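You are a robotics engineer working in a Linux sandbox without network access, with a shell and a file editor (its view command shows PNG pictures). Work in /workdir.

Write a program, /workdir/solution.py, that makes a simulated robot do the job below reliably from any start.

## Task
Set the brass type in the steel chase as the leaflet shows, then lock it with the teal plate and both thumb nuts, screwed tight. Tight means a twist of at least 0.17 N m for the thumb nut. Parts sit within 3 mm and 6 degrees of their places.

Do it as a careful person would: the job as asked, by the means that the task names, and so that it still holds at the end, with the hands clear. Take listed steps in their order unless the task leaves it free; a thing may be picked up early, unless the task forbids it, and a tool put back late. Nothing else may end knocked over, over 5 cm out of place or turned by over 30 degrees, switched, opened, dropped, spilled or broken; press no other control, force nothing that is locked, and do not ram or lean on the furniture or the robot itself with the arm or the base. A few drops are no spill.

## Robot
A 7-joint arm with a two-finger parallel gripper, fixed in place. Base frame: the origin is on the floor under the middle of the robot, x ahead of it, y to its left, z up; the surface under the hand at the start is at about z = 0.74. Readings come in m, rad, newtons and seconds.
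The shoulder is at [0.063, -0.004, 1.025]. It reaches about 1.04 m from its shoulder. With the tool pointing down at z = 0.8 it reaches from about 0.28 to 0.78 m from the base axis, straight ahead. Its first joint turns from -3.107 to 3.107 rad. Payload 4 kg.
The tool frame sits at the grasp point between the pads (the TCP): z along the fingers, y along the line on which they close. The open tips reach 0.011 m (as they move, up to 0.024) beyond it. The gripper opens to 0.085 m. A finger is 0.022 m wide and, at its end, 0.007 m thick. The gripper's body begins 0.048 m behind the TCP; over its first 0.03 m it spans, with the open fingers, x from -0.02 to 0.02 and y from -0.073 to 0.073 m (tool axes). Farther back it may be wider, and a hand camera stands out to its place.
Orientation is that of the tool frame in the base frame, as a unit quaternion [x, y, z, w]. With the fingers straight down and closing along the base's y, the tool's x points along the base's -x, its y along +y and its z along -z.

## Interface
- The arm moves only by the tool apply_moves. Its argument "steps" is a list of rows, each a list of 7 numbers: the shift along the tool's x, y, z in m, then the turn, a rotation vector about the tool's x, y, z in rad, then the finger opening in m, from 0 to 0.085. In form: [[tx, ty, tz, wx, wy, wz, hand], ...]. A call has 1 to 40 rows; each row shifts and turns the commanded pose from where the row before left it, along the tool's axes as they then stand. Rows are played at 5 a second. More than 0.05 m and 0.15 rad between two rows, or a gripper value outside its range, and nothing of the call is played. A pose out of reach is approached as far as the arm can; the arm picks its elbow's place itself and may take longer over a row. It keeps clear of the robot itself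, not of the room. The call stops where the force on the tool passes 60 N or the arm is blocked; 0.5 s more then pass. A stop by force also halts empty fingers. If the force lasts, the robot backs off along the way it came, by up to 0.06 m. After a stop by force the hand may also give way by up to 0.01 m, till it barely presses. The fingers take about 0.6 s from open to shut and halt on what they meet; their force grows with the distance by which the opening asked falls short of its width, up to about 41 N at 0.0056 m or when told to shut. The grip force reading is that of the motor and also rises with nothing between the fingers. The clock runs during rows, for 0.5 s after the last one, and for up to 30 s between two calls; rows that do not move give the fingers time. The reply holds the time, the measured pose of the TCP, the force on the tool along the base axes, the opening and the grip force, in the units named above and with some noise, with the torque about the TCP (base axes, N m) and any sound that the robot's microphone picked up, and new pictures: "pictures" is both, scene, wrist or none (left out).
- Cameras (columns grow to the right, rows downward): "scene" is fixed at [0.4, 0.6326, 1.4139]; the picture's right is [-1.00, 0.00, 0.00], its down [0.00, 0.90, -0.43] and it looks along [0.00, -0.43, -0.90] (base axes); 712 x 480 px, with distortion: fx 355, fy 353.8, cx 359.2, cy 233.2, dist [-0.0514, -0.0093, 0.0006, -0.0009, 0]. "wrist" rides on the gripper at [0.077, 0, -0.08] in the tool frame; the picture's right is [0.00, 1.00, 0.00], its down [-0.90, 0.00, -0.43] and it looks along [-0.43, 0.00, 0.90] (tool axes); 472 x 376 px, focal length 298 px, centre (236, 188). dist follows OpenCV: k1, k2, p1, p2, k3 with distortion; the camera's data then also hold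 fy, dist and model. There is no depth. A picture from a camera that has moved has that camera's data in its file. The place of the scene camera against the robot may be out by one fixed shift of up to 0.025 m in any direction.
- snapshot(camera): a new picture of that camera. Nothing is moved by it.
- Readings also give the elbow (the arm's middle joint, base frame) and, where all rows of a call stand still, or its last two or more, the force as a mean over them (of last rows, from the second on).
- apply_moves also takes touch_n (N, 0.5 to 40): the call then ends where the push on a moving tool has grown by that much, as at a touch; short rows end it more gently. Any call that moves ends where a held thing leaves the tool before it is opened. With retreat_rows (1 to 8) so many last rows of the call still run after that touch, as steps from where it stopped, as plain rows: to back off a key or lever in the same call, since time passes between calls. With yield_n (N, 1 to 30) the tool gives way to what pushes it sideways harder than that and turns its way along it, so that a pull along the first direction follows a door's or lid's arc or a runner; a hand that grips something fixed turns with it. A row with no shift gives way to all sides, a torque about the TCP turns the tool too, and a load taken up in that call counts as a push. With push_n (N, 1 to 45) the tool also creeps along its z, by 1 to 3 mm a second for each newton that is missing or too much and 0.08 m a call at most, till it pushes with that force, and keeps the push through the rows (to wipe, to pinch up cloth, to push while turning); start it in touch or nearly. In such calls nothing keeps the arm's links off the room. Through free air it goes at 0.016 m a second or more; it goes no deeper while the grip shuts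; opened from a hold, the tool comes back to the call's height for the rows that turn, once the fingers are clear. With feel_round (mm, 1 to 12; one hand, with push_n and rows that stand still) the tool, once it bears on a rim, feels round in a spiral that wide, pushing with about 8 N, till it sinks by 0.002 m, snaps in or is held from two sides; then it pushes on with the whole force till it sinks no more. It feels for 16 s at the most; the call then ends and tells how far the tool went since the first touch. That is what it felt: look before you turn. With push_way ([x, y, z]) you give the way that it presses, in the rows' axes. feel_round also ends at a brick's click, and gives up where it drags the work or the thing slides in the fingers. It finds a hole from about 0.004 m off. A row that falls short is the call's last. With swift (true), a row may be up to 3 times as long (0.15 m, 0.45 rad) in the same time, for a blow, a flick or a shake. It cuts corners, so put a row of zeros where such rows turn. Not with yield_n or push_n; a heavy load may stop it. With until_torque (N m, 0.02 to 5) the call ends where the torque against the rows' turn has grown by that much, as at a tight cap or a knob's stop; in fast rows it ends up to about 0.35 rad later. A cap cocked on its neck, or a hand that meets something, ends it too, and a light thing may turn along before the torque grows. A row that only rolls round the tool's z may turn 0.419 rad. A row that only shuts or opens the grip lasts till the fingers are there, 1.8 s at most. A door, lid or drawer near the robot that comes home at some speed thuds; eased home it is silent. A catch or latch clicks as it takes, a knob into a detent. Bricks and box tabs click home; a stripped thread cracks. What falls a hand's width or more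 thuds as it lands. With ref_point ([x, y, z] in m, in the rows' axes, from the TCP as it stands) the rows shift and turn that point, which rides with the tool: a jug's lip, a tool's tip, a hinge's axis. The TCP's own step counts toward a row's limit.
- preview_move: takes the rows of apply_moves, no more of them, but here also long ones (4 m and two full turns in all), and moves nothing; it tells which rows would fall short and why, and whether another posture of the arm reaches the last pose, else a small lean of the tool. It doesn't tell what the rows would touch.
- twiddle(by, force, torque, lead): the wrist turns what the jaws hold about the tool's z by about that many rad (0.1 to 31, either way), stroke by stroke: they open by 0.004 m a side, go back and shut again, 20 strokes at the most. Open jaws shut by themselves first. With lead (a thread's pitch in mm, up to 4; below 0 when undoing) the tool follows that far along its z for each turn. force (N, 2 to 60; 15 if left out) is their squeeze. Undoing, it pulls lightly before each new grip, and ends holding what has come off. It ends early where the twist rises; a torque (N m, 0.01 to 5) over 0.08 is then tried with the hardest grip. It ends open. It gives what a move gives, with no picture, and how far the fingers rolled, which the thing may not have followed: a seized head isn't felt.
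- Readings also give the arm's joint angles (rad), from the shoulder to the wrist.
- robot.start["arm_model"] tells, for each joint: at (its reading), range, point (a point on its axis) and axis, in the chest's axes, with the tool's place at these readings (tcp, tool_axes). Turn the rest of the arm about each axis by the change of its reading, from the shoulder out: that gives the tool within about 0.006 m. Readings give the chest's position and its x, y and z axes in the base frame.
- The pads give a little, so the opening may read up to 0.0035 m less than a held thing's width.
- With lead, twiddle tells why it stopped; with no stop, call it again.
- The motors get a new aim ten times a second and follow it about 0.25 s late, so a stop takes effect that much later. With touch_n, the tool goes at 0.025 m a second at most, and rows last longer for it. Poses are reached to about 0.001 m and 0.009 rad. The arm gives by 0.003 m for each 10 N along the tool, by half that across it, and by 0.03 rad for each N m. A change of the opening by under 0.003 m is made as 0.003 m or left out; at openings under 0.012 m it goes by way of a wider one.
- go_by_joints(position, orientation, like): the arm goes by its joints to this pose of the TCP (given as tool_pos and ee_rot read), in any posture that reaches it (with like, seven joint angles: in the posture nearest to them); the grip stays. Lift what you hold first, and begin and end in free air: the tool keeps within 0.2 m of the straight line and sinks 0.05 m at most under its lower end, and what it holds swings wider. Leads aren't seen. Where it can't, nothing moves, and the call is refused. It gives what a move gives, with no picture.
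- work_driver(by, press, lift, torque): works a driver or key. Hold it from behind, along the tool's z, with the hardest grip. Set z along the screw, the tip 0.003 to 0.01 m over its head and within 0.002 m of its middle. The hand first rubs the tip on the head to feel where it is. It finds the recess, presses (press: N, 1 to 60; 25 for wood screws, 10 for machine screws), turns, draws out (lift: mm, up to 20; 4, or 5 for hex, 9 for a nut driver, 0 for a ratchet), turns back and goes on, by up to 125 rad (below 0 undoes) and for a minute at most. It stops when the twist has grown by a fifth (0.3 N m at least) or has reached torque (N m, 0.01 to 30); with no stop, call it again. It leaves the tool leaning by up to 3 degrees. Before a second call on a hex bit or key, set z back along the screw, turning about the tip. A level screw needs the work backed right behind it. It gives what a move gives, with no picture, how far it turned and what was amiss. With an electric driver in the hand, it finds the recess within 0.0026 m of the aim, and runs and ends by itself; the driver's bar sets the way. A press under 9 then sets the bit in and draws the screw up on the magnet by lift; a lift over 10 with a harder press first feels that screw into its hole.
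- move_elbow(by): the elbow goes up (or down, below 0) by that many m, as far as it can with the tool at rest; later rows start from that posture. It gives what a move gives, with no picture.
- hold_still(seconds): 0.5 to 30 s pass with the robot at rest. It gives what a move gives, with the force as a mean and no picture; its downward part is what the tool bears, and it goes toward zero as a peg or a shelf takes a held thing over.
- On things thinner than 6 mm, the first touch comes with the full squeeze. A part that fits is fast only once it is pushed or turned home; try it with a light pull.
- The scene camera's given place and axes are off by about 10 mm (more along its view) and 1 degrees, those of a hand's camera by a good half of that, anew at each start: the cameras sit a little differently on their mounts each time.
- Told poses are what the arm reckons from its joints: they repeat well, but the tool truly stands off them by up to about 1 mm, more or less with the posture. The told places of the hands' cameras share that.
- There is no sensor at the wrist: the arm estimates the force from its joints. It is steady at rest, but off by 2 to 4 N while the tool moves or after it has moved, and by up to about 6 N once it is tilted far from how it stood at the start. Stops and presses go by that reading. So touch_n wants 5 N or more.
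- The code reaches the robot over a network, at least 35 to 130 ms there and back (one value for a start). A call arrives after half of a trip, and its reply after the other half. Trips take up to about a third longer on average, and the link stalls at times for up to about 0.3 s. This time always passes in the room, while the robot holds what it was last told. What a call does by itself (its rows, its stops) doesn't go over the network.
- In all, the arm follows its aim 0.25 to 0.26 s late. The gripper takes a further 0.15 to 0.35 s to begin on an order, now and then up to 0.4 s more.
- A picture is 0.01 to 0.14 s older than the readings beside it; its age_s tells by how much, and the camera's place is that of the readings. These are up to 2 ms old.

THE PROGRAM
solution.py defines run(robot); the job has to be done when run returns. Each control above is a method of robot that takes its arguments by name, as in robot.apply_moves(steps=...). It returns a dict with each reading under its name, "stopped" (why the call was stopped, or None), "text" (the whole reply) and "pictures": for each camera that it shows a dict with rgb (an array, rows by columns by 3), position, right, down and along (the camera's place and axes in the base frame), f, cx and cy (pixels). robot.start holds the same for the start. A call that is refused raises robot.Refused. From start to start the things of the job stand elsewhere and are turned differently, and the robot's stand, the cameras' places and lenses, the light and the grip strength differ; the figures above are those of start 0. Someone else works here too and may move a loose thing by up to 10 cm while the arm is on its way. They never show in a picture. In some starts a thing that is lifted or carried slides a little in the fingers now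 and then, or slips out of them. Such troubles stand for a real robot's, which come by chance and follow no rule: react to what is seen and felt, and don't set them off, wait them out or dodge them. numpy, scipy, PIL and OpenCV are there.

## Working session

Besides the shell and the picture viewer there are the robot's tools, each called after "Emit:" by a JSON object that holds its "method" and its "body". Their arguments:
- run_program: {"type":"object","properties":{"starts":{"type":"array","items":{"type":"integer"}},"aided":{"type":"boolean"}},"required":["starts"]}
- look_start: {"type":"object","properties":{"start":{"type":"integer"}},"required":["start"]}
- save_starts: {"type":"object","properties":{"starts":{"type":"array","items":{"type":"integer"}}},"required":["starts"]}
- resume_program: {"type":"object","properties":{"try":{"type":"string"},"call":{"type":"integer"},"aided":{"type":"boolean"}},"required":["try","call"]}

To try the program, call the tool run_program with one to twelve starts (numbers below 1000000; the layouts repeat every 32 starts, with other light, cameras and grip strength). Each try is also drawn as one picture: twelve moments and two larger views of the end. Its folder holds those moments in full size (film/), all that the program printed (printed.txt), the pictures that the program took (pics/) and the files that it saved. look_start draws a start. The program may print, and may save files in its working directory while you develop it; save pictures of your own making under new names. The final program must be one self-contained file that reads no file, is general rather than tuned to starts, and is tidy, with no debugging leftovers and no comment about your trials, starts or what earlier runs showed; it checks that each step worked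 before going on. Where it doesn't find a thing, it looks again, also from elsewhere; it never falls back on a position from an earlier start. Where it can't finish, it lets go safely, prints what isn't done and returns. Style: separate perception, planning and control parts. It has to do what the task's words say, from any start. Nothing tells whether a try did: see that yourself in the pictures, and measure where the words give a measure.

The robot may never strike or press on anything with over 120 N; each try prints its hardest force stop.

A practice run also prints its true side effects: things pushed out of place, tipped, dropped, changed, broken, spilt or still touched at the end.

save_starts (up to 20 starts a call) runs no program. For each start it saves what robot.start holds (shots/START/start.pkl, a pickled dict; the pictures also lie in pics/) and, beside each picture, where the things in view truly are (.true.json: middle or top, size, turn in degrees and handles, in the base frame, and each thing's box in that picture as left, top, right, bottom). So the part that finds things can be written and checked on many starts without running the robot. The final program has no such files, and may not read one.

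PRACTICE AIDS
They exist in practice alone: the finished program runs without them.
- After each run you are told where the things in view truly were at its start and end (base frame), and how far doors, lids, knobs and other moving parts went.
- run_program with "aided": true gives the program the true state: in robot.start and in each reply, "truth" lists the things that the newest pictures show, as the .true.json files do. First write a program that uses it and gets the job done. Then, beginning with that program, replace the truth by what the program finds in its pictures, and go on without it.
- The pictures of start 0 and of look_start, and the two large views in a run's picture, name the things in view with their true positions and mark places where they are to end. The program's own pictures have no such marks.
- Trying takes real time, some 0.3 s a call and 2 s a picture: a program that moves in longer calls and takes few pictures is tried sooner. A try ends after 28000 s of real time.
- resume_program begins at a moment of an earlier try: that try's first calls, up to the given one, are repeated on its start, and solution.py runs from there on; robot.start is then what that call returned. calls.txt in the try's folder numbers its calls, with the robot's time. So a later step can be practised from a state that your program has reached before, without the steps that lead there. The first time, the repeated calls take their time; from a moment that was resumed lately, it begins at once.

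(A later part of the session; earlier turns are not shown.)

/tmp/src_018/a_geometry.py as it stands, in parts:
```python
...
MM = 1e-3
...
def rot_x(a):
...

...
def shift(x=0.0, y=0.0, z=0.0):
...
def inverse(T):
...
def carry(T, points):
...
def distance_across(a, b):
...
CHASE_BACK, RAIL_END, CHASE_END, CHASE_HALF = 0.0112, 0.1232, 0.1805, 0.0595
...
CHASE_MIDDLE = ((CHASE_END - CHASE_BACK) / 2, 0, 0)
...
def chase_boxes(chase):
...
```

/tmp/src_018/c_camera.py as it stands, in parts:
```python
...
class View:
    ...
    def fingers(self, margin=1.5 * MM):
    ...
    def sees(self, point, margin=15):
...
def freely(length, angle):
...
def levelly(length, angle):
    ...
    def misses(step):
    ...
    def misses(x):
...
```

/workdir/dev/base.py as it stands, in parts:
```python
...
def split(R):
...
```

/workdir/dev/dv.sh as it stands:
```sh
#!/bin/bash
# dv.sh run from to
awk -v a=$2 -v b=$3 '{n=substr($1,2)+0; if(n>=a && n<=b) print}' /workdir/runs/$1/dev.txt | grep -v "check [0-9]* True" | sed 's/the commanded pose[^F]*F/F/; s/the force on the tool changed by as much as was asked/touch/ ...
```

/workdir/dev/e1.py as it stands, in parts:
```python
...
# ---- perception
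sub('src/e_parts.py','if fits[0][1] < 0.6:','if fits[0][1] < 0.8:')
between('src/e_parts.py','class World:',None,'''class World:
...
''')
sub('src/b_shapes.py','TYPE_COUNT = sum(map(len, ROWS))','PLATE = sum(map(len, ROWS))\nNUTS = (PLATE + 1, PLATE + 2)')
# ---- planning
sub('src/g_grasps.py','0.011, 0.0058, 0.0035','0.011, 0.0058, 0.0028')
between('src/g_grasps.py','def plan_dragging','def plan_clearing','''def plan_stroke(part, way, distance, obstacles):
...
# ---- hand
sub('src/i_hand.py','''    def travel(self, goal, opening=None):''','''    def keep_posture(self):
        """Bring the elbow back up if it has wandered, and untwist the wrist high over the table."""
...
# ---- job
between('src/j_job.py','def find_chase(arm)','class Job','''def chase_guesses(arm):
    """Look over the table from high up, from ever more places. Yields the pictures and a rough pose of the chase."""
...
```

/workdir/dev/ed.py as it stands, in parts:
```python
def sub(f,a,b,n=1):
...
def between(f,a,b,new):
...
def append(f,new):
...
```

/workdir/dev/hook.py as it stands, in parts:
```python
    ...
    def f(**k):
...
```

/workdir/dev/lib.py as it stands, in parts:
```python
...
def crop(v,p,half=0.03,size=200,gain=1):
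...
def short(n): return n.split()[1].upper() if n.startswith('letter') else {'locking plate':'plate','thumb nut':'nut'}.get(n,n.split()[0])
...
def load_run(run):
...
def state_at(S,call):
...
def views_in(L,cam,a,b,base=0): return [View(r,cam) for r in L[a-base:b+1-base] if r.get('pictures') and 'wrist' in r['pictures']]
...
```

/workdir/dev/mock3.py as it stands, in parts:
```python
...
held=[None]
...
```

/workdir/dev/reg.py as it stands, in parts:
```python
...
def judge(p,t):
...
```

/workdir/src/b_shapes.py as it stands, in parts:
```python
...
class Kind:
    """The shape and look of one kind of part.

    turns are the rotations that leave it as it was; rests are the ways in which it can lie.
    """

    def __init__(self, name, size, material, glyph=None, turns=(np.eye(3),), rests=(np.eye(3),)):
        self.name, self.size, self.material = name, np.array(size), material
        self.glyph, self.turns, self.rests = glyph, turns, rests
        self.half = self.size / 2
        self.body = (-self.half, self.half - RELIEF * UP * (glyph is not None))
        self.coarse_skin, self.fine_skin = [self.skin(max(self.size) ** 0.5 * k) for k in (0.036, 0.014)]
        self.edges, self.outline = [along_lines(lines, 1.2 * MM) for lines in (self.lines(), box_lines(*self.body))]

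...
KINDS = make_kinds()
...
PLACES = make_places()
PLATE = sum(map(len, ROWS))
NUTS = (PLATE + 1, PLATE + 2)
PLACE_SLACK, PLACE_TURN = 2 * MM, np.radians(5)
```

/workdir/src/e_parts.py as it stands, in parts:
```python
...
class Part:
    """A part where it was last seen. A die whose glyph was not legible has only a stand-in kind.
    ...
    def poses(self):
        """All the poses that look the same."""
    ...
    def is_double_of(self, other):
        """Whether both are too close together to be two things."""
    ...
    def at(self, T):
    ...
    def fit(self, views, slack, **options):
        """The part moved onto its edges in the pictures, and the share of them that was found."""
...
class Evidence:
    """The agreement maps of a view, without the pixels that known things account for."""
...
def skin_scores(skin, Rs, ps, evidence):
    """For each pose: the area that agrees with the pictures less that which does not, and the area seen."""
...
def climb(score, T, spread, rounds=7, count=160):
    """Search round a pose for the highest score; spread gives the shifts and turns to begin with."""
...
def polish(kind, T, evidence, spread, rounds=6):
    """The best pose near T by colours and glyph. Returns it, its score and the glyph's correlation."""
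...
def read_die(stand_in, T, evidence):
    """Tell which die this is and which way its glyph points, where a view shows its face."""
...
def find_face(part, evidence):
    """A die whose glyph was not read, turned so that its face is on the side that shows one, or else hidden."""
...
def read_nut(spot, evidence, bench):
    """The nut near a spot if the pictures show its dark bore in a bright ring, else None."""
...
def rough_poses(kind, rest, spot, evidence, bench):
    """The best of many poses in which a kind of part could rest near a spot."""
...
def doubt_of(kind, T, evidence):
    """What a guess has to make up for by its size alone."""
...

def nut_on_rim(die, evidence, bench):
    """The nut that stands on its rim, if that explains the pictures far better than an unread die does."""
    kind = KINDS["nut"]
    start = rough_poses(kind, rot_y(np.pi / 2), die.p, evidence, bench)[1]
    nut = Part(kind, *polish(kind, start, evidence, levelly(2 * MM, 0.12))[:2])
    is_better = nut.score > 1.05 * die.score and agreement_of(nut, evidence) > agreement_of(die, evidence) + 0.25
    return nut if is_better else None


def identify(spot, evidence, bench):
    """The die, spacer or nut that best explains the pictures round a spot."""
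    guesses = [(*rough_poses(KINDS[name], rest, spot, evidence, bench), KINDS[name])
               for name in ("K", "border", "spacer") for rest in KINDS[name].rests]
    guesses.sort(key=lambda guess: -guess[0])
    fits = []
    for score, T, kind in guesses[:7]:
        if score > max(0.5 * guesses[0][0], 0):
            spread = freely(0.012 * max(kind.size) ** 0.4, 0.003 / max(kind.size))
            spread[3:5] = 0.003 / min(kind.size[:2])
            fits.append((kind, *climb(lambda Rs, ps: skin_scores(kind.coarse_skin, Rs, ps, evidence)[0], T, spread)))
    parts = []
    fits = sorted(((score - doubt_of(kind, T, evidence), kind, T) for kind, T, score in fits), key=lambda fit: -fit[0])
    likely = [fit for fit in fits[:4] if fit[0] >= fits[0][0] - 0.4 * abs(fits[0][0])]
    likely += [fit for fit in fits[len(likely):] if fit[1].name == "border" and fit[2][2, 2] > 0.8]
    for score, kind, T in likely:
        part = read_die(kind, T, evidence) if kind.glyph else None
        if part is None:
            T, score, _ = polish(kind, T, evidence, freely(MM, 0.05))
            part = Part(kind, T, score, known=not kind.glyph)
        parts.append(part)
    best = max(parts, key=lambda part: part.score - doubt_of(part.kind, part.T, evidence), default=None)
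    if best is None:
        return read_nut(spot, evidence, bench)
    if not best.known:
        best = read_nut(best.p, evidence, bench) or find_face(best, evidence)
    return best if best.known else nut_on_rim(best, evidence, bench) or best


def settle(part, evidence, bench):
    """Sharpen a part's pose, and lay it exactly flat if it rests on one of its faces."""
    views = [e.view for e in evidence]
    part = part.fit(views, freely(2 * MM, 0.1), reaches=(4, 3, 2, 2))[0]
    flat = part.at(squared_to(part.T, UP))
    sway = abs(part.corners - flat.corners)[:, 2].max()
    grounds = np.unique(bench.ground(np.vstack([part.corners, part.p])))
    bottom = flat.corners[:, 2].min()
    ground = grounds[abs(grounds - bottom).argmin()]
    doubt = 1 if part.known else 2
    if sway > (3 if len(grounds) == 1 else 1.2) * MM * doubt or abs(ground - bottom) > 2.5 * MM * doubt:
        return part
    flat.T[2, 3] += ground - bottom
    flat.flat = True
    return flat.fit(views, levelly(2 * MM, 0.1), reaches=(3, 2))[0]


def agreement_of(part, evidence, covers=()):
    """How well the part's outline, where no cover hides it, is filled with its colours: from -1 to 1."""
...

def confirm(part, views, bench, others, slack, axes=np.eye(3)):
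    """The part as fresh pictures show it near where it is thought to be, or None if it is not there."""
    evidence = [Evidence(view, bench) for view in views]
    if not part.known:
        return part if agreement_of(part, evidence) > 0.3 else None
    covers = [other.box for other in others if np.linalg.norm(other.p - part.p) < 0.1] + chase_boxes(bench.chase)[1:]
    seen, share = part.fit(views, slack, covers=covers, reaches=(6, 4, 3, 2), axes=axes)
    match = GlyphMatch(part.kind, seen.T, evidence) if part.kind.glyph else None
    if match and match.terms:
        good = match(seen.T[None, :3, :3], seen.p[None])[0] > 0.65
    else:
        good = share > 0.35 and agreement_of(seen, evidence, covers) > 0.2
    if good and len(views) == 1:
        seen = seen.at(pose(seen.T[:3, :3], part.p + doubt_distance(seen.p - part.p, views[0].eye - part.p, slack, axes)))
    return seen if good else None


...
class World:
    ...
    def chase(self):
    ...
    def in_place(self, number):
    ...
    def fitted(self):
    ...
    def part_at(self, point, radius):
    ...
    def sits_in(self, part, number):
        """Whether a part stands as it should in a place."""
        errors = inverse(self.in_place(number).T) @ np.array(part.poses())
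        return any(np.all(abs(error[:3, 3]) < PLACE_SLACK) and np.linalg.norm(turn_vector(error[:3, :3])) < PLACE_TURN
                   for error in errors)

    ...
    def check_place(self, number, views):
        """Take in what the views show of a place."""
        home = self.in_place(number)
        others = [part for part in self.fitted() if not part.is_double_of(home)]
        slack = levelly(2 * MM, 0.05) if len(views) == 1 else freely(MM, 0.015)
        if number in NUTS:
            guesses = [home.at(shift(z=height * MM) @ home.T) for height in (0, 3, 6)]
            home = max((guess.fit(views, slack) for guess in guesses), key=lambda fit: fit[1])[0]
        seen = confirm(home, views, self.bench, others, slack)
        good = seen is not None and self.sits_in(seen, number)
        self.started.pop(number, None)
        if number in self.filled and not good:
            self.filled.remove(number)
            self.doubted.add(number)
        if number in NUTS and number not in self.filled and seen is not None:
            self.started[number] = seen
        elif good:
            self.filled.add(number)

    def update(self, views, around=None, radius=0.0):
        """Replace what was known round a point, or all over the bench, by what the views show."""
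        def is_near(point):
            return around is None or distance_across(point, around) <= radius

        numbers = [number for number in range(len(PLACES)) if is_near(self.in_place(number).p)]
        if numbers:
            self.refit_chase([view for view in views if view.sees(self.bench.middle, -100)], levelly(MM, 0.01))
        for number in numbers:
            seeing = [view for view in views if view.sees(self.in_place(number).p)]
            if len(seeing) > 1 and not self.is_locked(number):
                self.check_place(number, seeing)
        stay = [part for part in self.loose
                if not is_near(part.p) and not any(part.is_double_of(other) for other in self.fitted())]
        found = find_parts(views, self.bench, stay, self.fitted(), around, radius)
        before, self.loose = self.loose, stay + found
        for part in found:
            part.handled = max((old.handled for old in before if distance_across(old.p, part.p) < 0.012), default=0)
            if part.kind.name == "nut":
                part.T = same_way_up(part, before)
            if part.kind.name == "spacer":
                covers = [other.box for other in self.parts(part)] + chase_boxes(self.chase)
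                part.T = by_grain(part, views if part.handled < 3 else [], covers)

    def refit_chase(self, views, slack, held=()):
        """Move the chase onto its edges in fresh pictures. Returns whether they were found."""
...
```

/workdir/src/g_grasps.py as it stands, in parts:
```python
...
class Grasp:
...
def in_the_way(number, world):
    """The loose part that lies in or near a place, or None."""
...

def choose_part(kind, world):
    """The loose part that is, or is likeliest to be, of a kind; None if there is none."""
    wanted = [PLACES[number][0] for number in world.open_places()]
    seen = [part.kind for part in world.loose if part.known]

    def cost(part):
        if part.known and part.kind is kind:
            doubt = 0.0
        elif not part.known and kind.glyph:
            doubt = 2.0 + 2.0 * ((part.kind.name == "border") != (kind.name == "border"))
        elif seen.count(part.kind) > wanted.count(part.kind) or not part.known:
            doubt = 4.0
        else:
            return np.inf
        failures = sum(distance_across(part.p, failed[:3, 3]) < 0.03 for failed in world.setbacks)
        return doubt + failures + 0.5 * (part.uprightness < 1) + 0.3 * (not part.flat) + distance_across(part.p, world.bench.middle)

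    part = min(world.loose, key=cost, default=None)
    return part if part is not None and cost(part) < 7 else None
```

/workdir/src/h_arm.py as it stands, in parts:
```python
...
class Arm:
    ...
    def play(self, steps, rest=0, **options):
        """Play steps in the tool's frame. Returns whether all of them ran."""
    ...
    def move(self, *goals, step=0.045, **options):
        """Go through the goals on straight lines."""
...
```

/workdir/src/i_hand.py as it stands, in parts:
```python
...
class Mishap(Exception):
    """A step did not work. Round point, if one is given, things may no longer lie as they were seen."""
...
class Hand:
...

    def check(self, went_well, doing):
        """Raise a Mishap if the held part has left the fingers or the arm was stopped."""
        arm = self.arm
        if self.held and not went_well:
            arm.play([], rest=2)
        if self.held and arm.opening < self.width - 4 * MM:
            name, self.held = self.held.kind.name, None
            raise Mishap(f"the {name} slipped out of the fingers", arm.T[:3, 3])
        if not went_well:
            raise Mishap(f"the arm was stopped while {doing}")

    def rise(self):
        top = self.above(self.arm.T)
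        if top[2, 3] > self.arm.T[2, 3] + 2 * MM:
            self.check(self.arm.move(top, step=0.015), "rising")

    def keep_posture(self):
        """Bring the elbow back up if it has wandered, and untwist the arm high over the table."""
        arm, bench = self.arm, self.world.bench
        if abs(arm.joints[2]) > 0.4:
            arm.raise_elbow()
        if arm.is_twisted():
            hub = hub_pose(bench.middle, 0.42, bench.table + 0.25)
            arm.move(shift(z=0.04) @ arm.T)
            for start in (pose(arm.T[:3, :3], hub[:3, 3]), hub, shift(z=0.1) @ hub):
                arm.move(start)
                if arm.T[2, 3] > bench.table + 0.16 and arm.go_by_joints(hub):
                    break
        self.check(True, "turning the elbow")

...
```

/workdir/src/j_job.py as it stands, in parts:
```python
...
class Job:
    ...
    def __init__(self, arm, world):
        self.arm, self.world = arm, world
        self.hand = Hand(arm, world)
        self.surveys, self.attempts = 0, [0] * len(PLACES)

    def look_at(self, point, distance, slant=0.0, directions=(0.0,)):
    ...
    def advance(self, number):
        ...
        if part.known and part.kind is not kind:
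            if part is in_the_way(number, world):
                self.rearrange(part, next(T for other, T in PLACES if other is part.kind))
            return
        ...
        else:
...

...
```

```bash
cd /workdir/dev; ./dv.sh 022_start40 100 175 150; echo; grep -n "FORCED" ../runs/022_start32/dev.txt; awk '/the A slipped/{f=1} f' ../runs/022_start32/dev.txt | grep -v "check [0-9]* True" | cut -c1-150 | head -24
```

```text
#104 examine K@[542 316 757] t0f -> K@[542 315 757] t0f d [-0.1 -0.6 0. ]
#106 hover [-0.3 0.4 0. ] [-0. 0. -0.2] lean 0 spare 12
#110 took w20.0 [-0.4 0. 0.8] [-0. -0.4 0. ] F [-0.6 1.1 -1.4]
#112 bring hold [ 0.1 -0. 0.5] [-0. 0.1 -0. ] chase [-0.7 0.5 0. ] [-0. 0. -0.]
#119 let go F [ 0.1 -0.8 3.3] p [599.7 76.6 786.4]
#122 == place 2 N cpu 44
#129 examine N@[676 307 751] t0f -> N@[676 307 751] t0f d [-0.4 -0.7 0. ]
#131 hover [ 0.5 -0.3 0. ] [-0. -0. -1.4] lean 0 spare 12
#135 took w20.0 [-0. 0. 0.1] [-0. 0.1 -0. ] F [-1. 1. -1.5]
#135 FORCED DROP 3
#137 MISHAP the N slipped out of the fingers
#137 search [600.9 57.2 821.5]
#147 found ['star@[557 166 757] t0f', 'nut@[517 60 773] t5']
#147 == place 2 N cpu 53
#155 examine N@[600 62 763] t0 -> None d 
#155 == place 2 N cpu 54
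#163 examine nut@[ 576 -326 751] t0f -> nut@[ 576 -326 751] t0f d [-0.5 -0.3 0. ]
#163 == place 2 N cpu 55
#169 examine nut@[ 576 -326 751] t0f -> nut@[ 576 -326 751] t0f d [-0.2 0.1 -0. ]
#169 == place 2 N cpu 56
#175 examine nut@[ 576 -326 751] t0f -> nut@[ 576 -326 751] t0f d [ 0.1 -0.1 -0. ]
#175 == place 2 N cpu 56

28:#155  FORCED DROP 3
69:#306  FORCED DROP 4
#308  MISHAP the A slipped out of the fingers
#308  search [649.7  86.  823.1]
#317   found ['A@[576  79 767] t58', 'star@[626 199 756] t25']
#317 == place 3 A cpu 105
#324  examine A@[650  92 764] t0 -> None d 
#324 == place 3 A cpu 106
#331  examine A@[576  79 767] t58 -> None d 
#331  MISHAP the A is not where it was seen
#331  search [575.9  78.8 767.1]
#341   found ['A@[576  79 767] t58', 'star@[626 198 756] t25']
#341 == place 3 A cpu 116
#348  examine A@[576  79 767] t58 -> None d 
#348  MISHAP the A is not where it was seen
#348  search [576.   78.5 767.1]
#357   found ['leaf@[576  79 763] t90f', 'star@[626 198 756] t25']
#357 == place 3 A cpu 129
#366  examine T?@[474 282 749] t90f -> T@[474 282 749] t90f d [0.1 0.3 0. ]
#366 == place 3 A cpu 130
#375  examine O?@[488 367 752] t180f -> U@[485 369 751] t90f d [-2.4  1.8 -1.5]
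#375 == place 3 A cpu 132
#381  examine leaf@[610 469 752] t0f -> leaf@[610 468 752] t0f d [-0.  -0.5  0. ]
#381 == place 3 A cpu 133
#387  examine leaf@[610 468 752] t0f -> leaf@[610 468 752] t0f d [-0.2  0.1 -0. ]
#387 == place 3 A cpu 134
```

```bash
cd /workdir/dev; cat > t68.py <<'E'
from lib import *
ims=[]
for run,a,b,nm in (('022_start40',138,147,'n die'),('022_start32',325,331,'a die')):
    L,S=load_run(run); w,cam=state_at(S,b); V=views_in(L,cam,a,b)
    t=[t for t in L[b]['truth'] if nm in t['name']][0]; print(t['centre'],t['tilt'],t['yaw'],carry(inverse(w.chase),np.array(t['centre'])),len(V))
    ims+=([crop(v,t['centre'],.03,200,1.3)[0] for v in V]+[np.zeros((200,200,3),np.uint8)]*4)[:4]
cv2.imwrite('/tmp/v.png',np.hstack(ims))
E
python3 t68.py; grep -n "def ground" -A10 ../src/d_bench.py
```

```text
[0.523, 0.059, 0.766] 59 -90.0 [ 0.045 -0.039  0.015] 4
[0.575, 0.078, 0.766] 57 -91.0 [ 0.076 -0.037  0.013] 3
83:    def ground(self, points):
84-        """The height of the table, the board or the chase's floor under the points."""
85-        z = np.full(np.shape(points)[:-1], self.table)
86-        for T, half in self.boards + chase_boxes(self.chase)[:1]:
87-            over = (abs(carry(inverse(T), points)[..., :2]) < half[:2]).all(-1)
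88-            z[over] = np.maximum(z[over], T[2, 3] + half[2])
89-        return z
90-
91-    def walls(self):
92-        """What may stand round the table, and the leaflet with some room to spare."""
93-        x, y = self.middle[:2]
```

View /tmp/v.png

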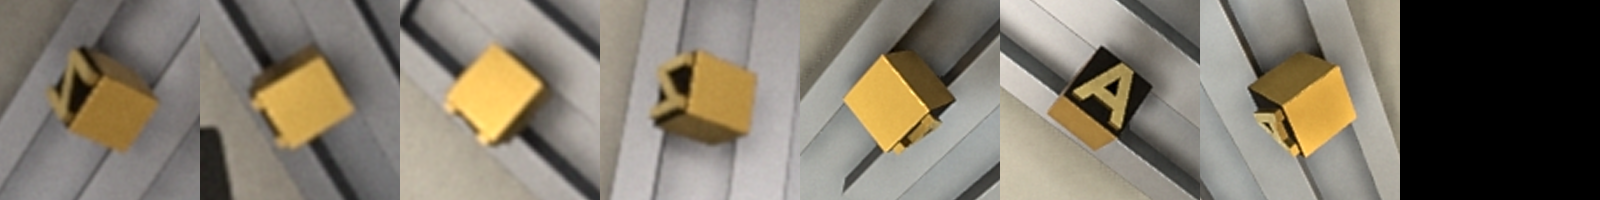

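```bash
cd /workdir/dev; cat > reg2.py <<'E'
"""Regression of the finder on examine/search events near the chase."""
import os; os.environ['OMP_NUM_THREADS']=os.environ['OPENBLAS_NUM_THREADS']='1'
from lib import *
import re, multiprocessing as mp
cv2.setNumThreads(1)
exec(open('reg.py').read().split('cv2.setNumThreads(1)')[1].split('def one')[0])
def events(run):
    L,S=load_run(run); seen={}
    for line in open(f'/workdir/runs/{run}/dev.txt'):
        m=re.match(r'#(\d+) +examine (\S+)@\[\s*(-?\d+)\s+(-?\d+)\s+(-?\d+)\]',line); s=re.match(r'#(\d+) +search \[\s*(\S+)\s+(\S+)\s',line)
        if m:
            b=int(m[1]); P=np.array(m.groups()[2:],float)*MM; a=b; R=.04
            while L[a-1]['tag'] in('examine','raise_elbow') and a-1 not in S: a-=1
            k=b-1
        elif s:
            a=int(s[1])+1; b=a; P=np.array([s[2],s[3],750],float)*MM; R=.13
            while b+1<len(L) and L[b+1]['tag'] in('search','raise_elbow') and b not in S: b+=1
            k=b
        else: continue
        w,cam=state_at(S,k); Vs=views_in(L,cam,a,b); T=[]
        for t in {t['name']+str(np.round(t['centre'],2)):t for r in L[a:b+1] for t in r.get('truth') or []}.values():
            c=np.array(t['centre']); q=carry(inverse(w.chase),c)
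            if distance_across(c,P)<R*.6 and -.03<q[0]<.2 and abs(q[1])<.08 and all(np.linalg.norm(f.p-c)>.003 for f in map(w.in_place,range(17))): T.append(t)
        if not T or len(Vs)<2: continue
        key=(R,T[0]['name'],tuple(np.round(T[0]['centre'],2))); seen[key]=seen.get(key,0)+1
        if seen[key]<3: yield a,b,w,Vs,P,R,T
def one(run):
    out=[]; n=0; t0=time.process_time()
    for a,b,w,Vs,P,R,T in events(run):
        w.update(Vs,P,R)
        for t in T:
            c=np.array(t['centre']); p=w.part_at(c,.012); r=judge(p,t); n+=1
            if r: out.append(f"{run} #{a}-{b} R{R} {short(t['name'])} t{t['tilt']} {(carry(inverse(w.chase),c)*1000).round()} {r}")
    return out,n,time.process_time()-t0
if __name__=='__main__':
    runs=[os.path.basename(r) for p in sys.argv[1:] for r in sorted(glob.glob('/workdir/runs/'+p))]
    with mp.Pool(2) as pool: R=pool.map(one,runs,1)
    for o,_,_ in R:
        for x in o: print(x)
    print('events',sum(r[1] for r in R),'cpu',sum(r[2] for r in R))
E
timeout 570 python3 reg2.py '022_*' 018_start28
```

```text
022_start32 #158-167 R0.13 N t90 [71. 13. 18.] MISSING
022_start32 #325-331 R0.04 A t57 [ 76. -37.  13.] MISSING
022_start32 #342-348 R0.04 A t57 [ 76. -37.  13.] MISSING
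022_start36 #209-217 R0.13 N t132 [59. 37. 14.] OFF [-0.8  0.6 -2.5] t0
022_start36 #218-224 R0.04 N t132 [59. 37. 14.] TILT 137
022_start36 #225-234 R0.04 N t132 [59. 37. 14.] TILT 138
022_start40 #138-147 R0.13 N t59 [ 45. -39.  15.] WRONG nut
022_start44 #86-95 R0.13 spacer t0 [13. 38. 10.] MISSING
022_start44 #121-127 R0.04 spacer t0 [12. 38. 10.] MISSING
022_start44 #128-134 R0.04 spacer t0 [11. 38. 10.] MISSING
022_start44 #415-423 R0.13 A t180 [67. 17. 21.] NOTFLAT
022_start44 #424-430 R0.04 A t180 [67. 17. 21.] NOTFLAT
022_start44 #431-440 R0.04 A t180 [67. 17. 21.] NOTFLAT
022_start44 #977-986 R0.13 leaf t123 [106.  -0.  13.] TILT 149
022_start44 #987-994 R0.04 leaf t123 [106.  -0.  13.] TILT 0
022_start44 #995-1003 R0.04 leaf t123 [106.  -0.  13.] TILT 146
022_start44 #1023-1031 R0.13 leaf t123 [106.  -0.  13.] TILT 150
022_start52 #90-99 R0.13 spacer t39 [33. 37. 14.] OFF [ 0.1 -0.3 -3.9] t0
018_start28 #229-237 R0.13 T t60 [ 24. -39.  13.] OFF [ 0.6 -0.5 -4.2] t90
events 72 cpu 201.366156369
```

```bash
cd /workdir/dev; cat > /tmp/e.py <<'E'
import sys; sys.path.insert(0,'/workdir/dev')
from ed import *
between('src/e_parts.py','def identify(','def settle(','''def best_guess(spot, rests, evidence, bench):
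    """The die or spacer that best explains the pictures round a spot, if it lies about as one of the rests; or None."""
    guesses = sorted(((*rough_poses(kind, rest, spot, evidence, bench), kind) for kind, rest in rests),
                     key=lambda guess: -guess[0])
    fits = []
    for score, T, kind in guesses[:7]:
        if score > max(0.5 * guesses[0][0], 0):
            spread = freely(0.012 * max(kind.size) ** 0.4, 0.003 / max(kind.size))
            spread[3:5] = 0.003 / min(kind.size[:2])
            fits.append((kind, *climb(lambda Rs, ps: skin_scores(kind.coarse_skin, Rs, ps, evidence)[0], T, spread)))
    parts = []
    fits = sorted(((score - doubt_of(kind, T, evidence), kind, T) for kind, T, score in fits), key=lambda fit: -fit[0])
    likely = [fit for fit in fits[:4] if fit[0] >= fits[0][0] - 0.4 * abs(fits[0][0])]
    likely += [fit for fit in fits[len(likely):] if fit[1].name == "border" and fit[2][2, 2] > 0.8]
    for score, kind, T in likely:
        part = read_die(kind, T, evidence) if kind.glyph else None
        if part is None:
            T, score, _ = polish(kind, T, evidence, freely(MM, 0.05))
            part = Part(kind, T, score, known=not kind.glyph)
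        parts.append(part)
    return max(parts, key=lambda part: merit(part, evidence), default=None)


def identify(spot, evidence, bench):
    """The die, spacer or nut that best explains the pictures round a spot, or None."""
    kinds = [KINDS[name] for name in ("K", "border", "spacer")]
    best = best_guess(spot, [(kind, rest) for kind in kinds for rest in kind.rests], evidence, bench)
    if best is None:
        return read_nut(spot, evidence, bench)
    if bench.is_on_chase(best.p):
        wedged = best_guess(best.p, [(kind, rest) for kind in kinds for rest in kind.edge_rests], evidence, bench)
        best = max(best, wedged or best, key=lambda part: merit(part, evidence))
    if best.known:
        return best
    nut = read_nut(best.p, evidence, bench)
    if nut is not None and agreement_of(nut, evidence) > agreement_of(best, evidence) - 0.1:
        return nut
    best = find_face(best, evidence)
    return best if best.known else nut_on_rim(best, evidence, bench) or best


''')
sub('src/e_parts.py','''def nut_on_rim(''','''def merit(part, evidence):
    return part.score - doubt_of(part.kind, part.T, evidence)


def nut_on_rim(''')
sub('src/b_shapes.py','''    turns are the rotations that leave it as it was; rests are the ways in which it can lie.''',
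'''    turns are the rotations that leave it as it was; rests are the ways in which it can lie on a face,
    edge_rests those in which it can be wedged in a channel.''')
sub('src/b_shapes.py','''        self.half = self.size / 2
''','''        self.edge_rests = [rot_x(np.pi / 4) @ rest for rest in rests]
        self.half = self.size / 2
''')
sub('src/d_bench.py','''    def walls(self):''','''    def is_on_chase(self, point):
        return np.all(abs(carry(inverse(self.chase), point) - CHASE_MIDDLE)[:2] < (0.12, CHASE_HALF + 0.02))

    def walls(self):''')
E
python3 /tmp/e.py; timeout 570 python3 reg2.py '022_*' 018_start28
```

```text
022_start36 #209-217 R0.13 N t132 [59. 37. 14.] TILT 139
022_start36 #218-224 R0.04 N t132 [59. 37. 14.] TILT 137
022_start36 #225-234 R0.04 N t132 [59. 37. 14.] TILT 138
022_start44 #86-95 R0.13 spacer t0 [13. 38. 10.] MISSING
022_start44 #121-127 R0.04 spacer t0 [12. 38. 10.] MISSING
022_start44 #128-134 R0.04 spacer t0 [11. 38. 10.] MISSING
022_start44 #415-423 R0.13 A t180 [67. 17. 21.] NOTFLAT
022_start44 #424-430 R0.04 A t180 [67. 17. 21.] NOTFLAT
022_start44 #431-440 R0.04 A t180 [67. 17. 21.] NOTFLAT
022_start44 #977-986 R0.13 leaf t123 [106.  -0.  13.] TILT 149
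022_start44 #987-994 R0.04 leaf t123 [106.  -0.  13.] TILT 147
022_start44 #995-1003 R0.04 leaf t123 [106.  -0.  13.] TILT 146
022_start44 #1023-1031 R0.13 leaf t123 [106.  -0.  13.] TILT 150
022_start52 #90-99 R0.13 spacer t39 [33. 37. 14.] OFF [ 0.1 -0.3 -3.9] t0
events 72 cpu 215.819733073
```

```bash
cd /workdir/dev; awk '{n=substr($1,2)+0; if(n>=84 && n<=260) print}' ../runs/022_start44/dev.txt | grep -v "hover\|took\|let go" | sed 's/the commanded pose[^F]*F/F/; s/  */ /g' | cut -c1-140 | head -48
```

```text
#85 MISHAP the spacer slipped out of the fingers
#85 search [648.4 138.9 820.9]
#95 check 0 True [ 1.7 -0. -0.4] [0.3 0.7 0.5]
#95 found ['star@[514 110 751] t0f', 'H@[639 195 751] t0f']
#95 == place 1 K cpu 46
#102 examine K@[644 294 757] t0f -> K@[644 293 757] t0f d [ 0.1 -0.1 0. ]
#109 FORCED DROP 0
#111 MISHAP the K slipped out of the fingers
#111 search [651.4 124.7 821.8]
#120 check 0 False [ 3.2 0.2 -2. ] [ 0.3 0.7 -0.4]
#120 UNFILLED 0
#120 found ['star@[514 110 751] t0f', 'T?@[651 105 766] t90', 'spacer@[650 142 762] t0f', 'H@[639 195 751] t0f']
#120 == place 0 spacer cpu 52
#127 check 0 True [ 0.4 -0.4 -0.2] [-0.3 0.6 0.7]
#127 examine spacer@[650 147 762] t0 -> None d 
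#127 == place 1 K cpu 54
#134 check 0 True [ 0.2 -0.1 -0.1] [0.1 0.6 0.4]
#134 examine K@[650 130 763] t0 -> None d 
#134 == place 1 K cpu 55
#142 examine K?@[650 105 765] t89 -> K@[650 105 765] t90 d [0.2 0.1 0.4]
#153 put K@[546 235 755] t90f lean 21
#153 == place 1 K cpu 59
#160 examine K@[546 235 755] t90f -> K?@[548 235 755] t90f d [ 1.6 0.1 -0. ]
#172 put K?@[546 235 757] t0f lean 31
#172 == place 1 K cpu 61
#182 examine K?@[546 235 757] t0f -> K@[546 236 757] t0f d [-0.7 0.8 0. ]
#191 bring hold [-0.1 -0. -0.6] [ 0. 0. -0.] chase [ 0.6 -0.2 0. ] [-0. -0. -0.2]
#192 STOP set_type stopped in row 6: the force on the tool changed by as much as was asked; F [-1.7, 0.5, 1.6] p [650.6 125.1 806.5]
#192 MISHAP something is in the way in the chase
#197 put K@[546 235 757] t0f lean 0
#197 search [649.9 130.2 763.3]
#206 check 0 False [ 3.8 -0.1 -0.3] [-0. 0.2 0.4]
#206 UNFILLED 0
#206 found ['star@[514 110 751] t0f', 'spacer@[650 143 762] t0f', 'H@[639 195 751] t0f']
#206 == place 0 spacer cpu 66
#213 check 0 True [-0. 0.1 0.1] [-0.4 0. 0.4]
#213 examine spacer@[650 147 762] t0 -> None d 
#213 == place 1 K cpu 67
#219 check 0 True [ 0.1 -0. -0.1] [-0.1 0.1 0.2]
#219 examine K@[650 130 763] t0 -> None d 
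#219 == place 1 K cpu 68
#225 examine K@[546 235 757] t0f -> K@[547 236 757] t0f d [0.3 1.1 0. ]
#234 bring hold [-0.1 -0. -0.2] [-0. 0. 0.] chase [-0.2 0.1 -0. ] [-0. -0. 0.1]
#235 STOP set_type stopped in row 6: the force on the tool changed by as much as was asked; F [-2.4, 0.8, 1.3] p [651.2 125.5 806.7]
#235 MISHAP something is in the way in the chase
#240 put K@[546 235 757] t0f lean 0
#240 search [650.2 130.5 763.3]
#248 check 0 False [ 3.9 -0.4 -0.3] [-0.1 0.1 0.1]
```

```bash
cd /workdir/dev; cat > t69.py <<'E'
import os; os.environ['OMP_NUM_THREADS']=os.environ['OPENBLAS_NUM_THREADS']='1'
from lib import *
import re, multiprocessing as mp
def one(run):
    L,S=load_run(run); out=[]; ks=sorted(S)
    for line in open(f'/workdir/runs/{run}/dev.txt'):
        m=re.match(r'#(\d+) +check (0|6|7|13) ',line)
        if not m: continue
        b=int(m[1]); n=int(m[2]); a=b
        while L[a-1]['tag'] in('examine','search','raise_elbow') and a-1 not in S and L[b]['tag'] in('examine','search'): a-=1
        w,cam=state_at(S,b); home=w.in_place(n); V=[v for v in views_in(L,cam,a,b) if v.sees(home.p)]
        T=[t for r in L[a:b+1] for t in r.get('truth') or [] if 'spacer' in t['name'] and distance_across(np.array(t['centre']),home.p)<.012]
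        if not V or not T: continue
        if len(V)>1: w.refit_chase(V,levelly(MM,.01)); home=w.in_place(n)
        off=carry(inverse(home.T),np.array(T[0]['centre']))[0]*1000
        covers=[p.box for p in w.fitted() if not p.is_double_of(home)]+chase_boxes(w.chase)[1:]
        slack=levelly(2*MM,.05) if len(V)==1 else freely(MM,.015); E=[Evidence(v,w.bench) for v in V]; res=[]
        for d in (0,4,8):
            p,sh=home.at(home.T@shift(x=d*MM)).fit(V,slack,covers=covers,reaches=(6,4,3,2))
            res.append((carry(inverse(home.T),p.p)[0]*1000,sh,agreement_of(p,E,covers)))
        out.append((run,b,n,len(V),off,np.array(res)))
    return out
runs=[os.path.basename(r) for p in ('022_*','018_start2*') for r in sorted(glob.glob('/workdir/runs/'+p))]
with mp.Pool(2) as pool: R=sum(pool.map(one,runs,1),[])
pickle.dump(R,open('/tmp/sp.pkl','wb'))
print(len(R))
for name,f in (('share',lambda r:r[:,1]),('agree',lambda r:r[:,2]),('both',lambda r:r[:,1]+r[:,2])):
    ok=[max([f(r)[k]-f(r)[0] for k in (1,2) if r[k,0]>2],default=-1) for *_,off,r in R if abs(off)<2.5]
    bad=[max([f(r)[k]-f(r)[0] for k in (1,2) if r[k,0]>2],default=-1) for *_,off,r in R if abs(off)>=2.5 and r[0,0]<2]
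    print(name,'in place: top gains',np.sort(ok)[-6:].round(2),'off:',np.sort(bad).round(2))
E
timeout 570 python3 t69.py
```

```text
252
share in place: top gains [0.02 0.02 0.02 0.03 0.07 0.07] off: [0.2  0.21 0.25 0.27 0.29 0.29 0.31 0.32 0.34]
agree in place: top gains [0.08 0.09 0.09 0.1  0.1  0.18] off: [0.17 0.18 0.19 0.19 0.2  0.21 0.21 0.25 0.28]
both in place: top gains [-0.14 -0.11 -0.04 -0.01  0.04  0.06] off: [0.39 0.4  0.42 0.49 0.5  0.52 0.52 0.55 0.57]
```

```bash
cd /workdir/dev; cat > /tmp/e.py <<'E'
import sys; sys.path.insert(0,'/workdir/dev')
from ed import *
sub('src/e_parts.py','''def confirm(part''','''def covers_near(part, others, bench):
    """The boxes that may hide some of a part."""
    return [other.box for other in others if np.linalg.norm(other.p - part.p) < 0.1] + chase_boxes(bench.chase)[1:]


def along_channel(spacer, views, bench, others, slack):
    """A spacer where it is meant to be, unless the pictures clearly show it some way short of that."""
    evidence, covers = [Evidence(view, bench) for view in views], covers_near(spacer, others, bench)

    def support(guess):
        seen, share = guess.fit(views, slack, covers=covers, reaches=(6, 4, 3, 2))
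        return share + agreement_of(seen, evidence, covers) + 0.2 * (guess is spacer)

    return max([spacer] + [spacer.at(spacer.T @ shift(x=short * MM)) for short in (4, 8)], key=support)


def confirm(part''')
sub('src/e_parts.py','''    covers = [other.box for other in others if np.linalg.norm(other.p - part.p) < 0.1] + chase_boxes(bench.chase)[1:]
    seen, share''','''    covers = covers_near(part, others, bench)
    seen, share''')
sub('src/e_parts.py','''        seen = confirm(home, views, self.bench, others, slack)
''','''        elif home.kind.name == "spacer":
            home = along_channel(home, views, self.bench, others, slack)
        seen = confirm(home, views, self.bench, others, slack)
''')
sub('src/g_grasps.py','''def choose_part(kind, world):
    """The loose part that is, or is likeliest to be, of a kind; None if there is none."""''','''def choose_part(kind, world, misses):
    """The loose part that is, or is likeliest to be, of a kind; None if there is none.

    misses are the points at which a close look for that kind has found another.
    """''')
sub('src/g_grasps.py','''            doubt = 4.0
''','''            doubt = 4.0 + 1.5 * sum(distance_across(part.p, point) < 0.02 for point in misses)
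''')
sub('src/g_grasps.py','''        return doubt + failures + 0.5 * (part.uprightness < 1) + 0.3 * (not part.flat) + distance_across(part.p, world.bench.middle)

    part = min(world.loose, key=cost, default=None)
    return part if part is not None and cost(part) < 7 else None''','''        effort = 0.5 * (part.uprightness < 1) + 0.3 * (not part.flat) + distance_across(part.p, world.bench.middle)
        return doubt + failures + effort

    part = min(world.loose, key=cost, default=None)
    return part if part is not None and cost(part) < 7 else None''')
sub('src/j_job.py','''        self.surveys, self.attempts = 0, [0] * len(PLACES)
''','''        self.surveys, self.attempts, self.misses = 0, [0] * len(PLACES), [[] for _ in PLACES]
''')
sub('src/j_job.py','choose_part(kind, world)','choose_part(kind, world, self.misses[number])')
sub('src/j_job.py','''            if part is in_the_way(number, world):
                self.rearrange''','''            self.misses[number].append(part.p)
            is_plain = part.flat and part.uprightness == 1 and not world.bench.is_on_chase(part.p)
            if part is in_the_way(number, world) or thought.known and not is_plain:
                self.rearrange''')
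E
python3 /tmp/e.py; for r in 022_start35 022_start36; do grep -n "did not\|FORCED" ../runs/$r/dev.txt | tail -7 | cut -c1-80; done; awk '/the plate slipped/{f=1} f' ../runs/022_start36/dev.txt | grep -v "check [0-9]* True\|== place" | sed 's/the commanded pose[^F]*F/F/; s/  */ /g' | cut -c1-140 | head -30
```

```text
8:#87  FORCED DROP 3
60:#265  FORCED DROP 2
157:#570  FORCED DROP 0
197:#650  FORCED DROP 2
276:#815  FORCED DROP 0
298:#839  FORCED DROP 3
334:#909  MISHAP the nut did not run down its stud
94:#352  FORCED DROP 4
124:#429  FORCED DROP 1
197:#642  FORCED DROP 2
241:#734  FORCED DROP 1
321:#897  FORCED DROP 3
344:#929  MISHAP the fingers did not shut on the plate
357:#951  MISHAP the fingers did not shut on the plate
#899 MISHAP the plate slipped out of the fingers
#899 search [611.6 -48. 814.4]
#908 found ['plate@[615 -98 751] t15']
#916 examine plate@[612 -48 757] t0 -> None d 
#923 examine plate@[615 -98 751] t15 -> plate@[615 -98 752] t13 d [ 0.2 -0.3 0.7]
#926 hover [-0.1 -0.1 -0. ] [ 0. -0. -0.1] lean 13 spare 12
#929 MISHAP the fingers did not shut on the plate
#929 search [614.8 -98.5 752.1]
#938 found ['plate@[ 615 -101 752] t12']
#945 examine plate@[ 615 -101 752] t12 -> plate@[ 615 -101 751] t14 d [-0. 0.2 -0.7]
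#948 hover [-0.1 0.2 -0. ] [ 0. -0. -0.] lean 13 spare 12
#951 MISHAP the fingers did not shut on the plate
#951 search [ 615. -100.6 751.1]
#961 found ['plate@[ 615 -102 751] t13']
#968 examine plate@[ 615 -102 751] t13 -> plate@[ 615 -102 751] t12 d [ 0.1 -0. 0.5]
#971 hover [0. 0. 0.] [ 0. -0. -0.2] lean 12 spare 12
#975 took w54.1 [0. 0.3 0.1] [-0.1 -0. 0. ] F [-1. -0.1 -1.8]
#977 let go F [-2.7 1.1 5.2] p [ 595.5 -218.4 773.6]
#979 put plate@[ 582 -211 751] t0f lean 0
#986 examine plate@[ 582 -211 751] t0f -> plate@[ 583 -211 751] t0f d [ 0.6 -0.4 -0. ]
#989 hover [ 0.1 -0.2 0. ] [0. 0. 0.] lean 0 spare 12
#993 took w54.1 [-0. -0.3 0.3] [ 0. 0. -0.] F [-1.2 0.2 -2.1]
#995 bring hold [ 0. -0. 0.5] [ 0.1 0. -0.1] chase [-0.1 -0.4 -0. ] [ 0. 0. -0.3]
#998 studs h -4.4 [0.0, -0.0015, -0.0002] [0. 0.2 3.9]
#998 let go F [0. 0.2 3.9] p [612.6 -49.6 791.8]
#1013 examine plate@[612 -48 757] t0 -> None d 
#1020 examine nut@[ 595 -342 752] t0f -> nut@[ 595 -344 752] t0f d [ 0. -2.4 -0. ]
#1023 hover [-0.3 -0.1 -0. ] [-0. -0. -0.] lean 0 spare 12
#1027 took w24.4 [0.5 0. 0. ] [-0. -0.1 -0. ] F [-0.9 -1. -1.1]
#1030 bring hold [0.1 0. 0.1] [ 0. -0. 0.] chase [ 0.2 -0.4 -0. ] [ 0. 0. -0.3]
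```

```bash
cd /workdir/dev; awk '/place 18/{f=1} f' ../runs/022_start35/dev.txt | grep -v "check [0-9] True\|check 1[0-7] True\|== place\|hover\|took" | sed 's/the commanded pose[^F]*F/F/; s/  */ /g; s/.wrist_torque[^]]*], //' | cut -c1-130 | head -34;  grep -B8 -A8 "no way to take" ../runs/022_start44/dev.txt | grep -v "check [0-9]* True\|== place" | cut -c1-200
```

```text
#832 examine nut@[ 654 -389 751] t0f -> nut@[ 654 -389 751] t0f d [-0.1 -0.1 0. ]
#839 FORCED DROP 3
#841 MISHAP the nut slipped out of the fingers
#841 search [ 598.3 -108.4 813.2]
#850 found ['nut@[ 605 -186 751] t0f']
#858 examine nut@[ 599 -109 767] t0 -> None d 
#865 examine nut@[ 605 -186 751] t0f -> nut@[ 605 -186 751] t0f d [0.1 0.1 0. ]
#873 bring hold [0.2 0. 1.4] [ 0. -0. -0.] chase [0. 0.2 0. ] [ 0. -0. -0.1]
#875 studs h -3.3 [0.0001, 0.0002, -0.001] [ 1. -3.2 5.8]
#876 twiddle False [ 599.4 -109.7 793.2] {'opening': 0.0371, 'fingers rolled': 6.283, 'strokes': 3}
#878 twiddle False [ 599.2 -109.8 789.7] {'opening': 0.0365, 'fingers rolled': 12.566, 'strokes': 6}
#880 twiddle False [ 599.3 -110.1 788.2] {'opening': 0.0371, 'fingers rolled': 12.566, 'strokes': 6}
#882 STOP twiddle the twist at the wrist rose to the torque asked for F [0.8, -1.9, 1.4] p [ 599. -109.7 789.3]
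#882 twiddle True [ 599. -109.7 789.3] {'opening': 0.0371, 'fingers rolled': 6.196, 'strokes': 5}
#889 check 18 True [1.5 0.1 0.7] [ 0. 0.3 -0. ]
#889 examine nut@[ 599 -109 767] t0 -> None d 
#893 STOP twiddle the twist at the wrist rose to the torque asked for F [1.0, -2.8, -1.4] p [ 598.9 -110. 790.3]
#893 twiddle True [ 598.9 -110. 790.3] {'opening': 0.0371, 'fingers rolled': 0.035, 'strokes': 2}
#894 STOP twiddle the twist at the wrist rose to the torque asked for F [-0.7, -2.7, 0.5] p [ 598.9 -110.1 790.4]
#894 twiddle True [ 598.9 -110.1 790.4] {'opening': 0.0365, 'fingers rolled': 0.035, 'strokes': 2}
#901 check 18 False [2.1 0.1 0.6] [ 0.1 0.2 -0. ]
#901 examine nut@[ 599 -108 767] t0 -> None d 
#901 check 18 False [2.1 0.1 0.6] [ 0.1 0.2 -0. ]
#904 twiddle False [ 599.3 -109.7 793.1] {'opening': 0.0371, 'fingers rolled': -12.566, 'strokes': 6}
#905 twiddle False [ 599.5 -110.1 795.7] {'opening': 0.0371, 'fingers rolled': -12.566, 'strokes': 5}
#906 twiddle False [ 599. -110.2 798.3] {'opening': 0.0371, 'fingers rolled': -12.566, 'strokes': 5}
#907 STOP twiddle it has come off its thread and is still held F [2.1, -3.0, 0.2] p [ 598.8 -110.5 803.2]
#907 twiddle False [ 598.8 -110.5 803.2] {'opening': 0.024, 'fingers rolled': -3.491, 'strokes': 2}
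#909 MISHAP the nut did not run down its stud
#911 STOP put_down stopped in row 1: the held thing left the tool; F [0.6, -2.8, -0.6] p [ 599.5 -111. 858.4]
#912 STOP put_down stopped in row 1: the held thing left the tool; F [0.1, -4.1, 0.0] p [580.7 -98.2 878.7]
#913 SHORT out of reach, approached as far as the arm can row 5 (row 5: joint 6, 7 at its end (1 is at the shoulder); short by 0.0
#913 BYJOINTS [-0.7 1.5 -2.1 1.5 1.5 2.1 3.1]
#914 search [479.3 -26.6 989.1]
#1010  took w20.0 [-0.   0.   0.2] [-0.  -0.1 -0. ] F [-0.8  0.3 -1.1]
#1012  let go F [-0.2 -0.3  4. ] p [549.1 259.9 774.3]
#1014  put spacer@[546 247 753] t90f lean 31
#1022  examine K?@[614  49 765] t146 -> O?@[614  47 765] t146 d [ 0.1 -2.3 -0. ]
#1022  MISHAP there is no way to take the O
#1022  search [614.3  46.9 764.7]
```

```bash
cd /workdir/dev; cat > /tmp/e.py <<'E'
import sys; sys.path.insert(0,'/workdir/dev')
from ed import *
sub('src/e_parts.py','''        if numbers:
            self.refit_chase''','''        if numbers and PLATE not in self.filled | self.doubted:
            self.refit_chase''')
sub('src/e_parts.py','''        errors = inverse(self.in_place(number).T) @ np.array(part.poses())
        return any(np.all(abs(error[:3, 3]) < PLACE_SLACK) and''','''        errors = inverse(self.in_place(number).T) @ np.array(part.poses())
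        slack = PLACE_SLACK if number < PLATE else STUD_SLACK
        return any(np.all(abs(error[:3, 3]) < slack) and''')
sub('src/b_shapes.py','''PLACE_SLACK, PLACE_TURN = 2 * MM, np.radians(5)''','''
# How far from its place a part may be seen: in a channel, and on the studs, which guide it sideways.
PLACE_SLACK, STUD_SLACK, PLACE_TURN = 2 * MM, np.array([3, 3, 2]) * MM, np.radians(5)''')
between('src/i_hand.py','    def check(self','    def rise(','''    def check_grip(self, went_well=True):
        """Raise a Mishap if the held part has left the fingers."""
        arm = self.arm
        if self.held and not went_well:
            arm.play([], rest=2)
        if self.held and arm.opening < self.width - 4 * MM:
            name, self.held = self.held.kind.name, None
            raise Mishap(f"the {name} slipped out of the fingers", arm.T[:3, 3])

    def check(self, went_well, doing):
        """Raise a Mishap if the held part has left the fingers or the arm was stopped."""
        self.check_grip(went_well)
        if not went_well:
            raise Mishap(f"the arm was stopped while {doing}")

''')
sub('src/i_hand.py',"            arm.move(shift(z=0.04) @ arm.T)\n","            self.check_grip(arm.move(shift(z=0.04) @ arm.T))\n")
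sub('src/i_hand.py',"                arm.move(start)\n","                self.check_grip(arm.move(start))\n")
import re
f='/workdir/src/i_hand.py'; s=open(f).read(); s=re.sub(r'self\.check\(True, "[a-z ]+"\)','self.check_grip()',s); open(f,'w').write(s)
E
python3 /tmp/e.py; grep -n "doubted" ../src/*.py | cut -c1-140; python3 build.py x_job; python3 mock3.py 009_start0 | tail -2; python3 build.py x_stress
```

```text
../src/e_parts.py:551:    doubted are places that want a close look, started the nuts that stand on their studs but are not tight.
../src/e_parts.py:557:        self.filled, self.doubted, self.started = set(), set(), {}
../src/e_parts.py:613:            self.doubted.add(number)
../src/e_parts.py:625:        if numbers and PLATE not in self.filled | self.doubted:
../src/j_job.py:152:        world.doubted.add(number)
../src/j_job.py:171:        world.doubted.add(number)
../src/j_job.py:179:        if number in world.doubted:
../src/j_job.py:181:            return world.doubted.discard(number)
2832 lines
The type is set and locked.
done 694
2859 lines
```

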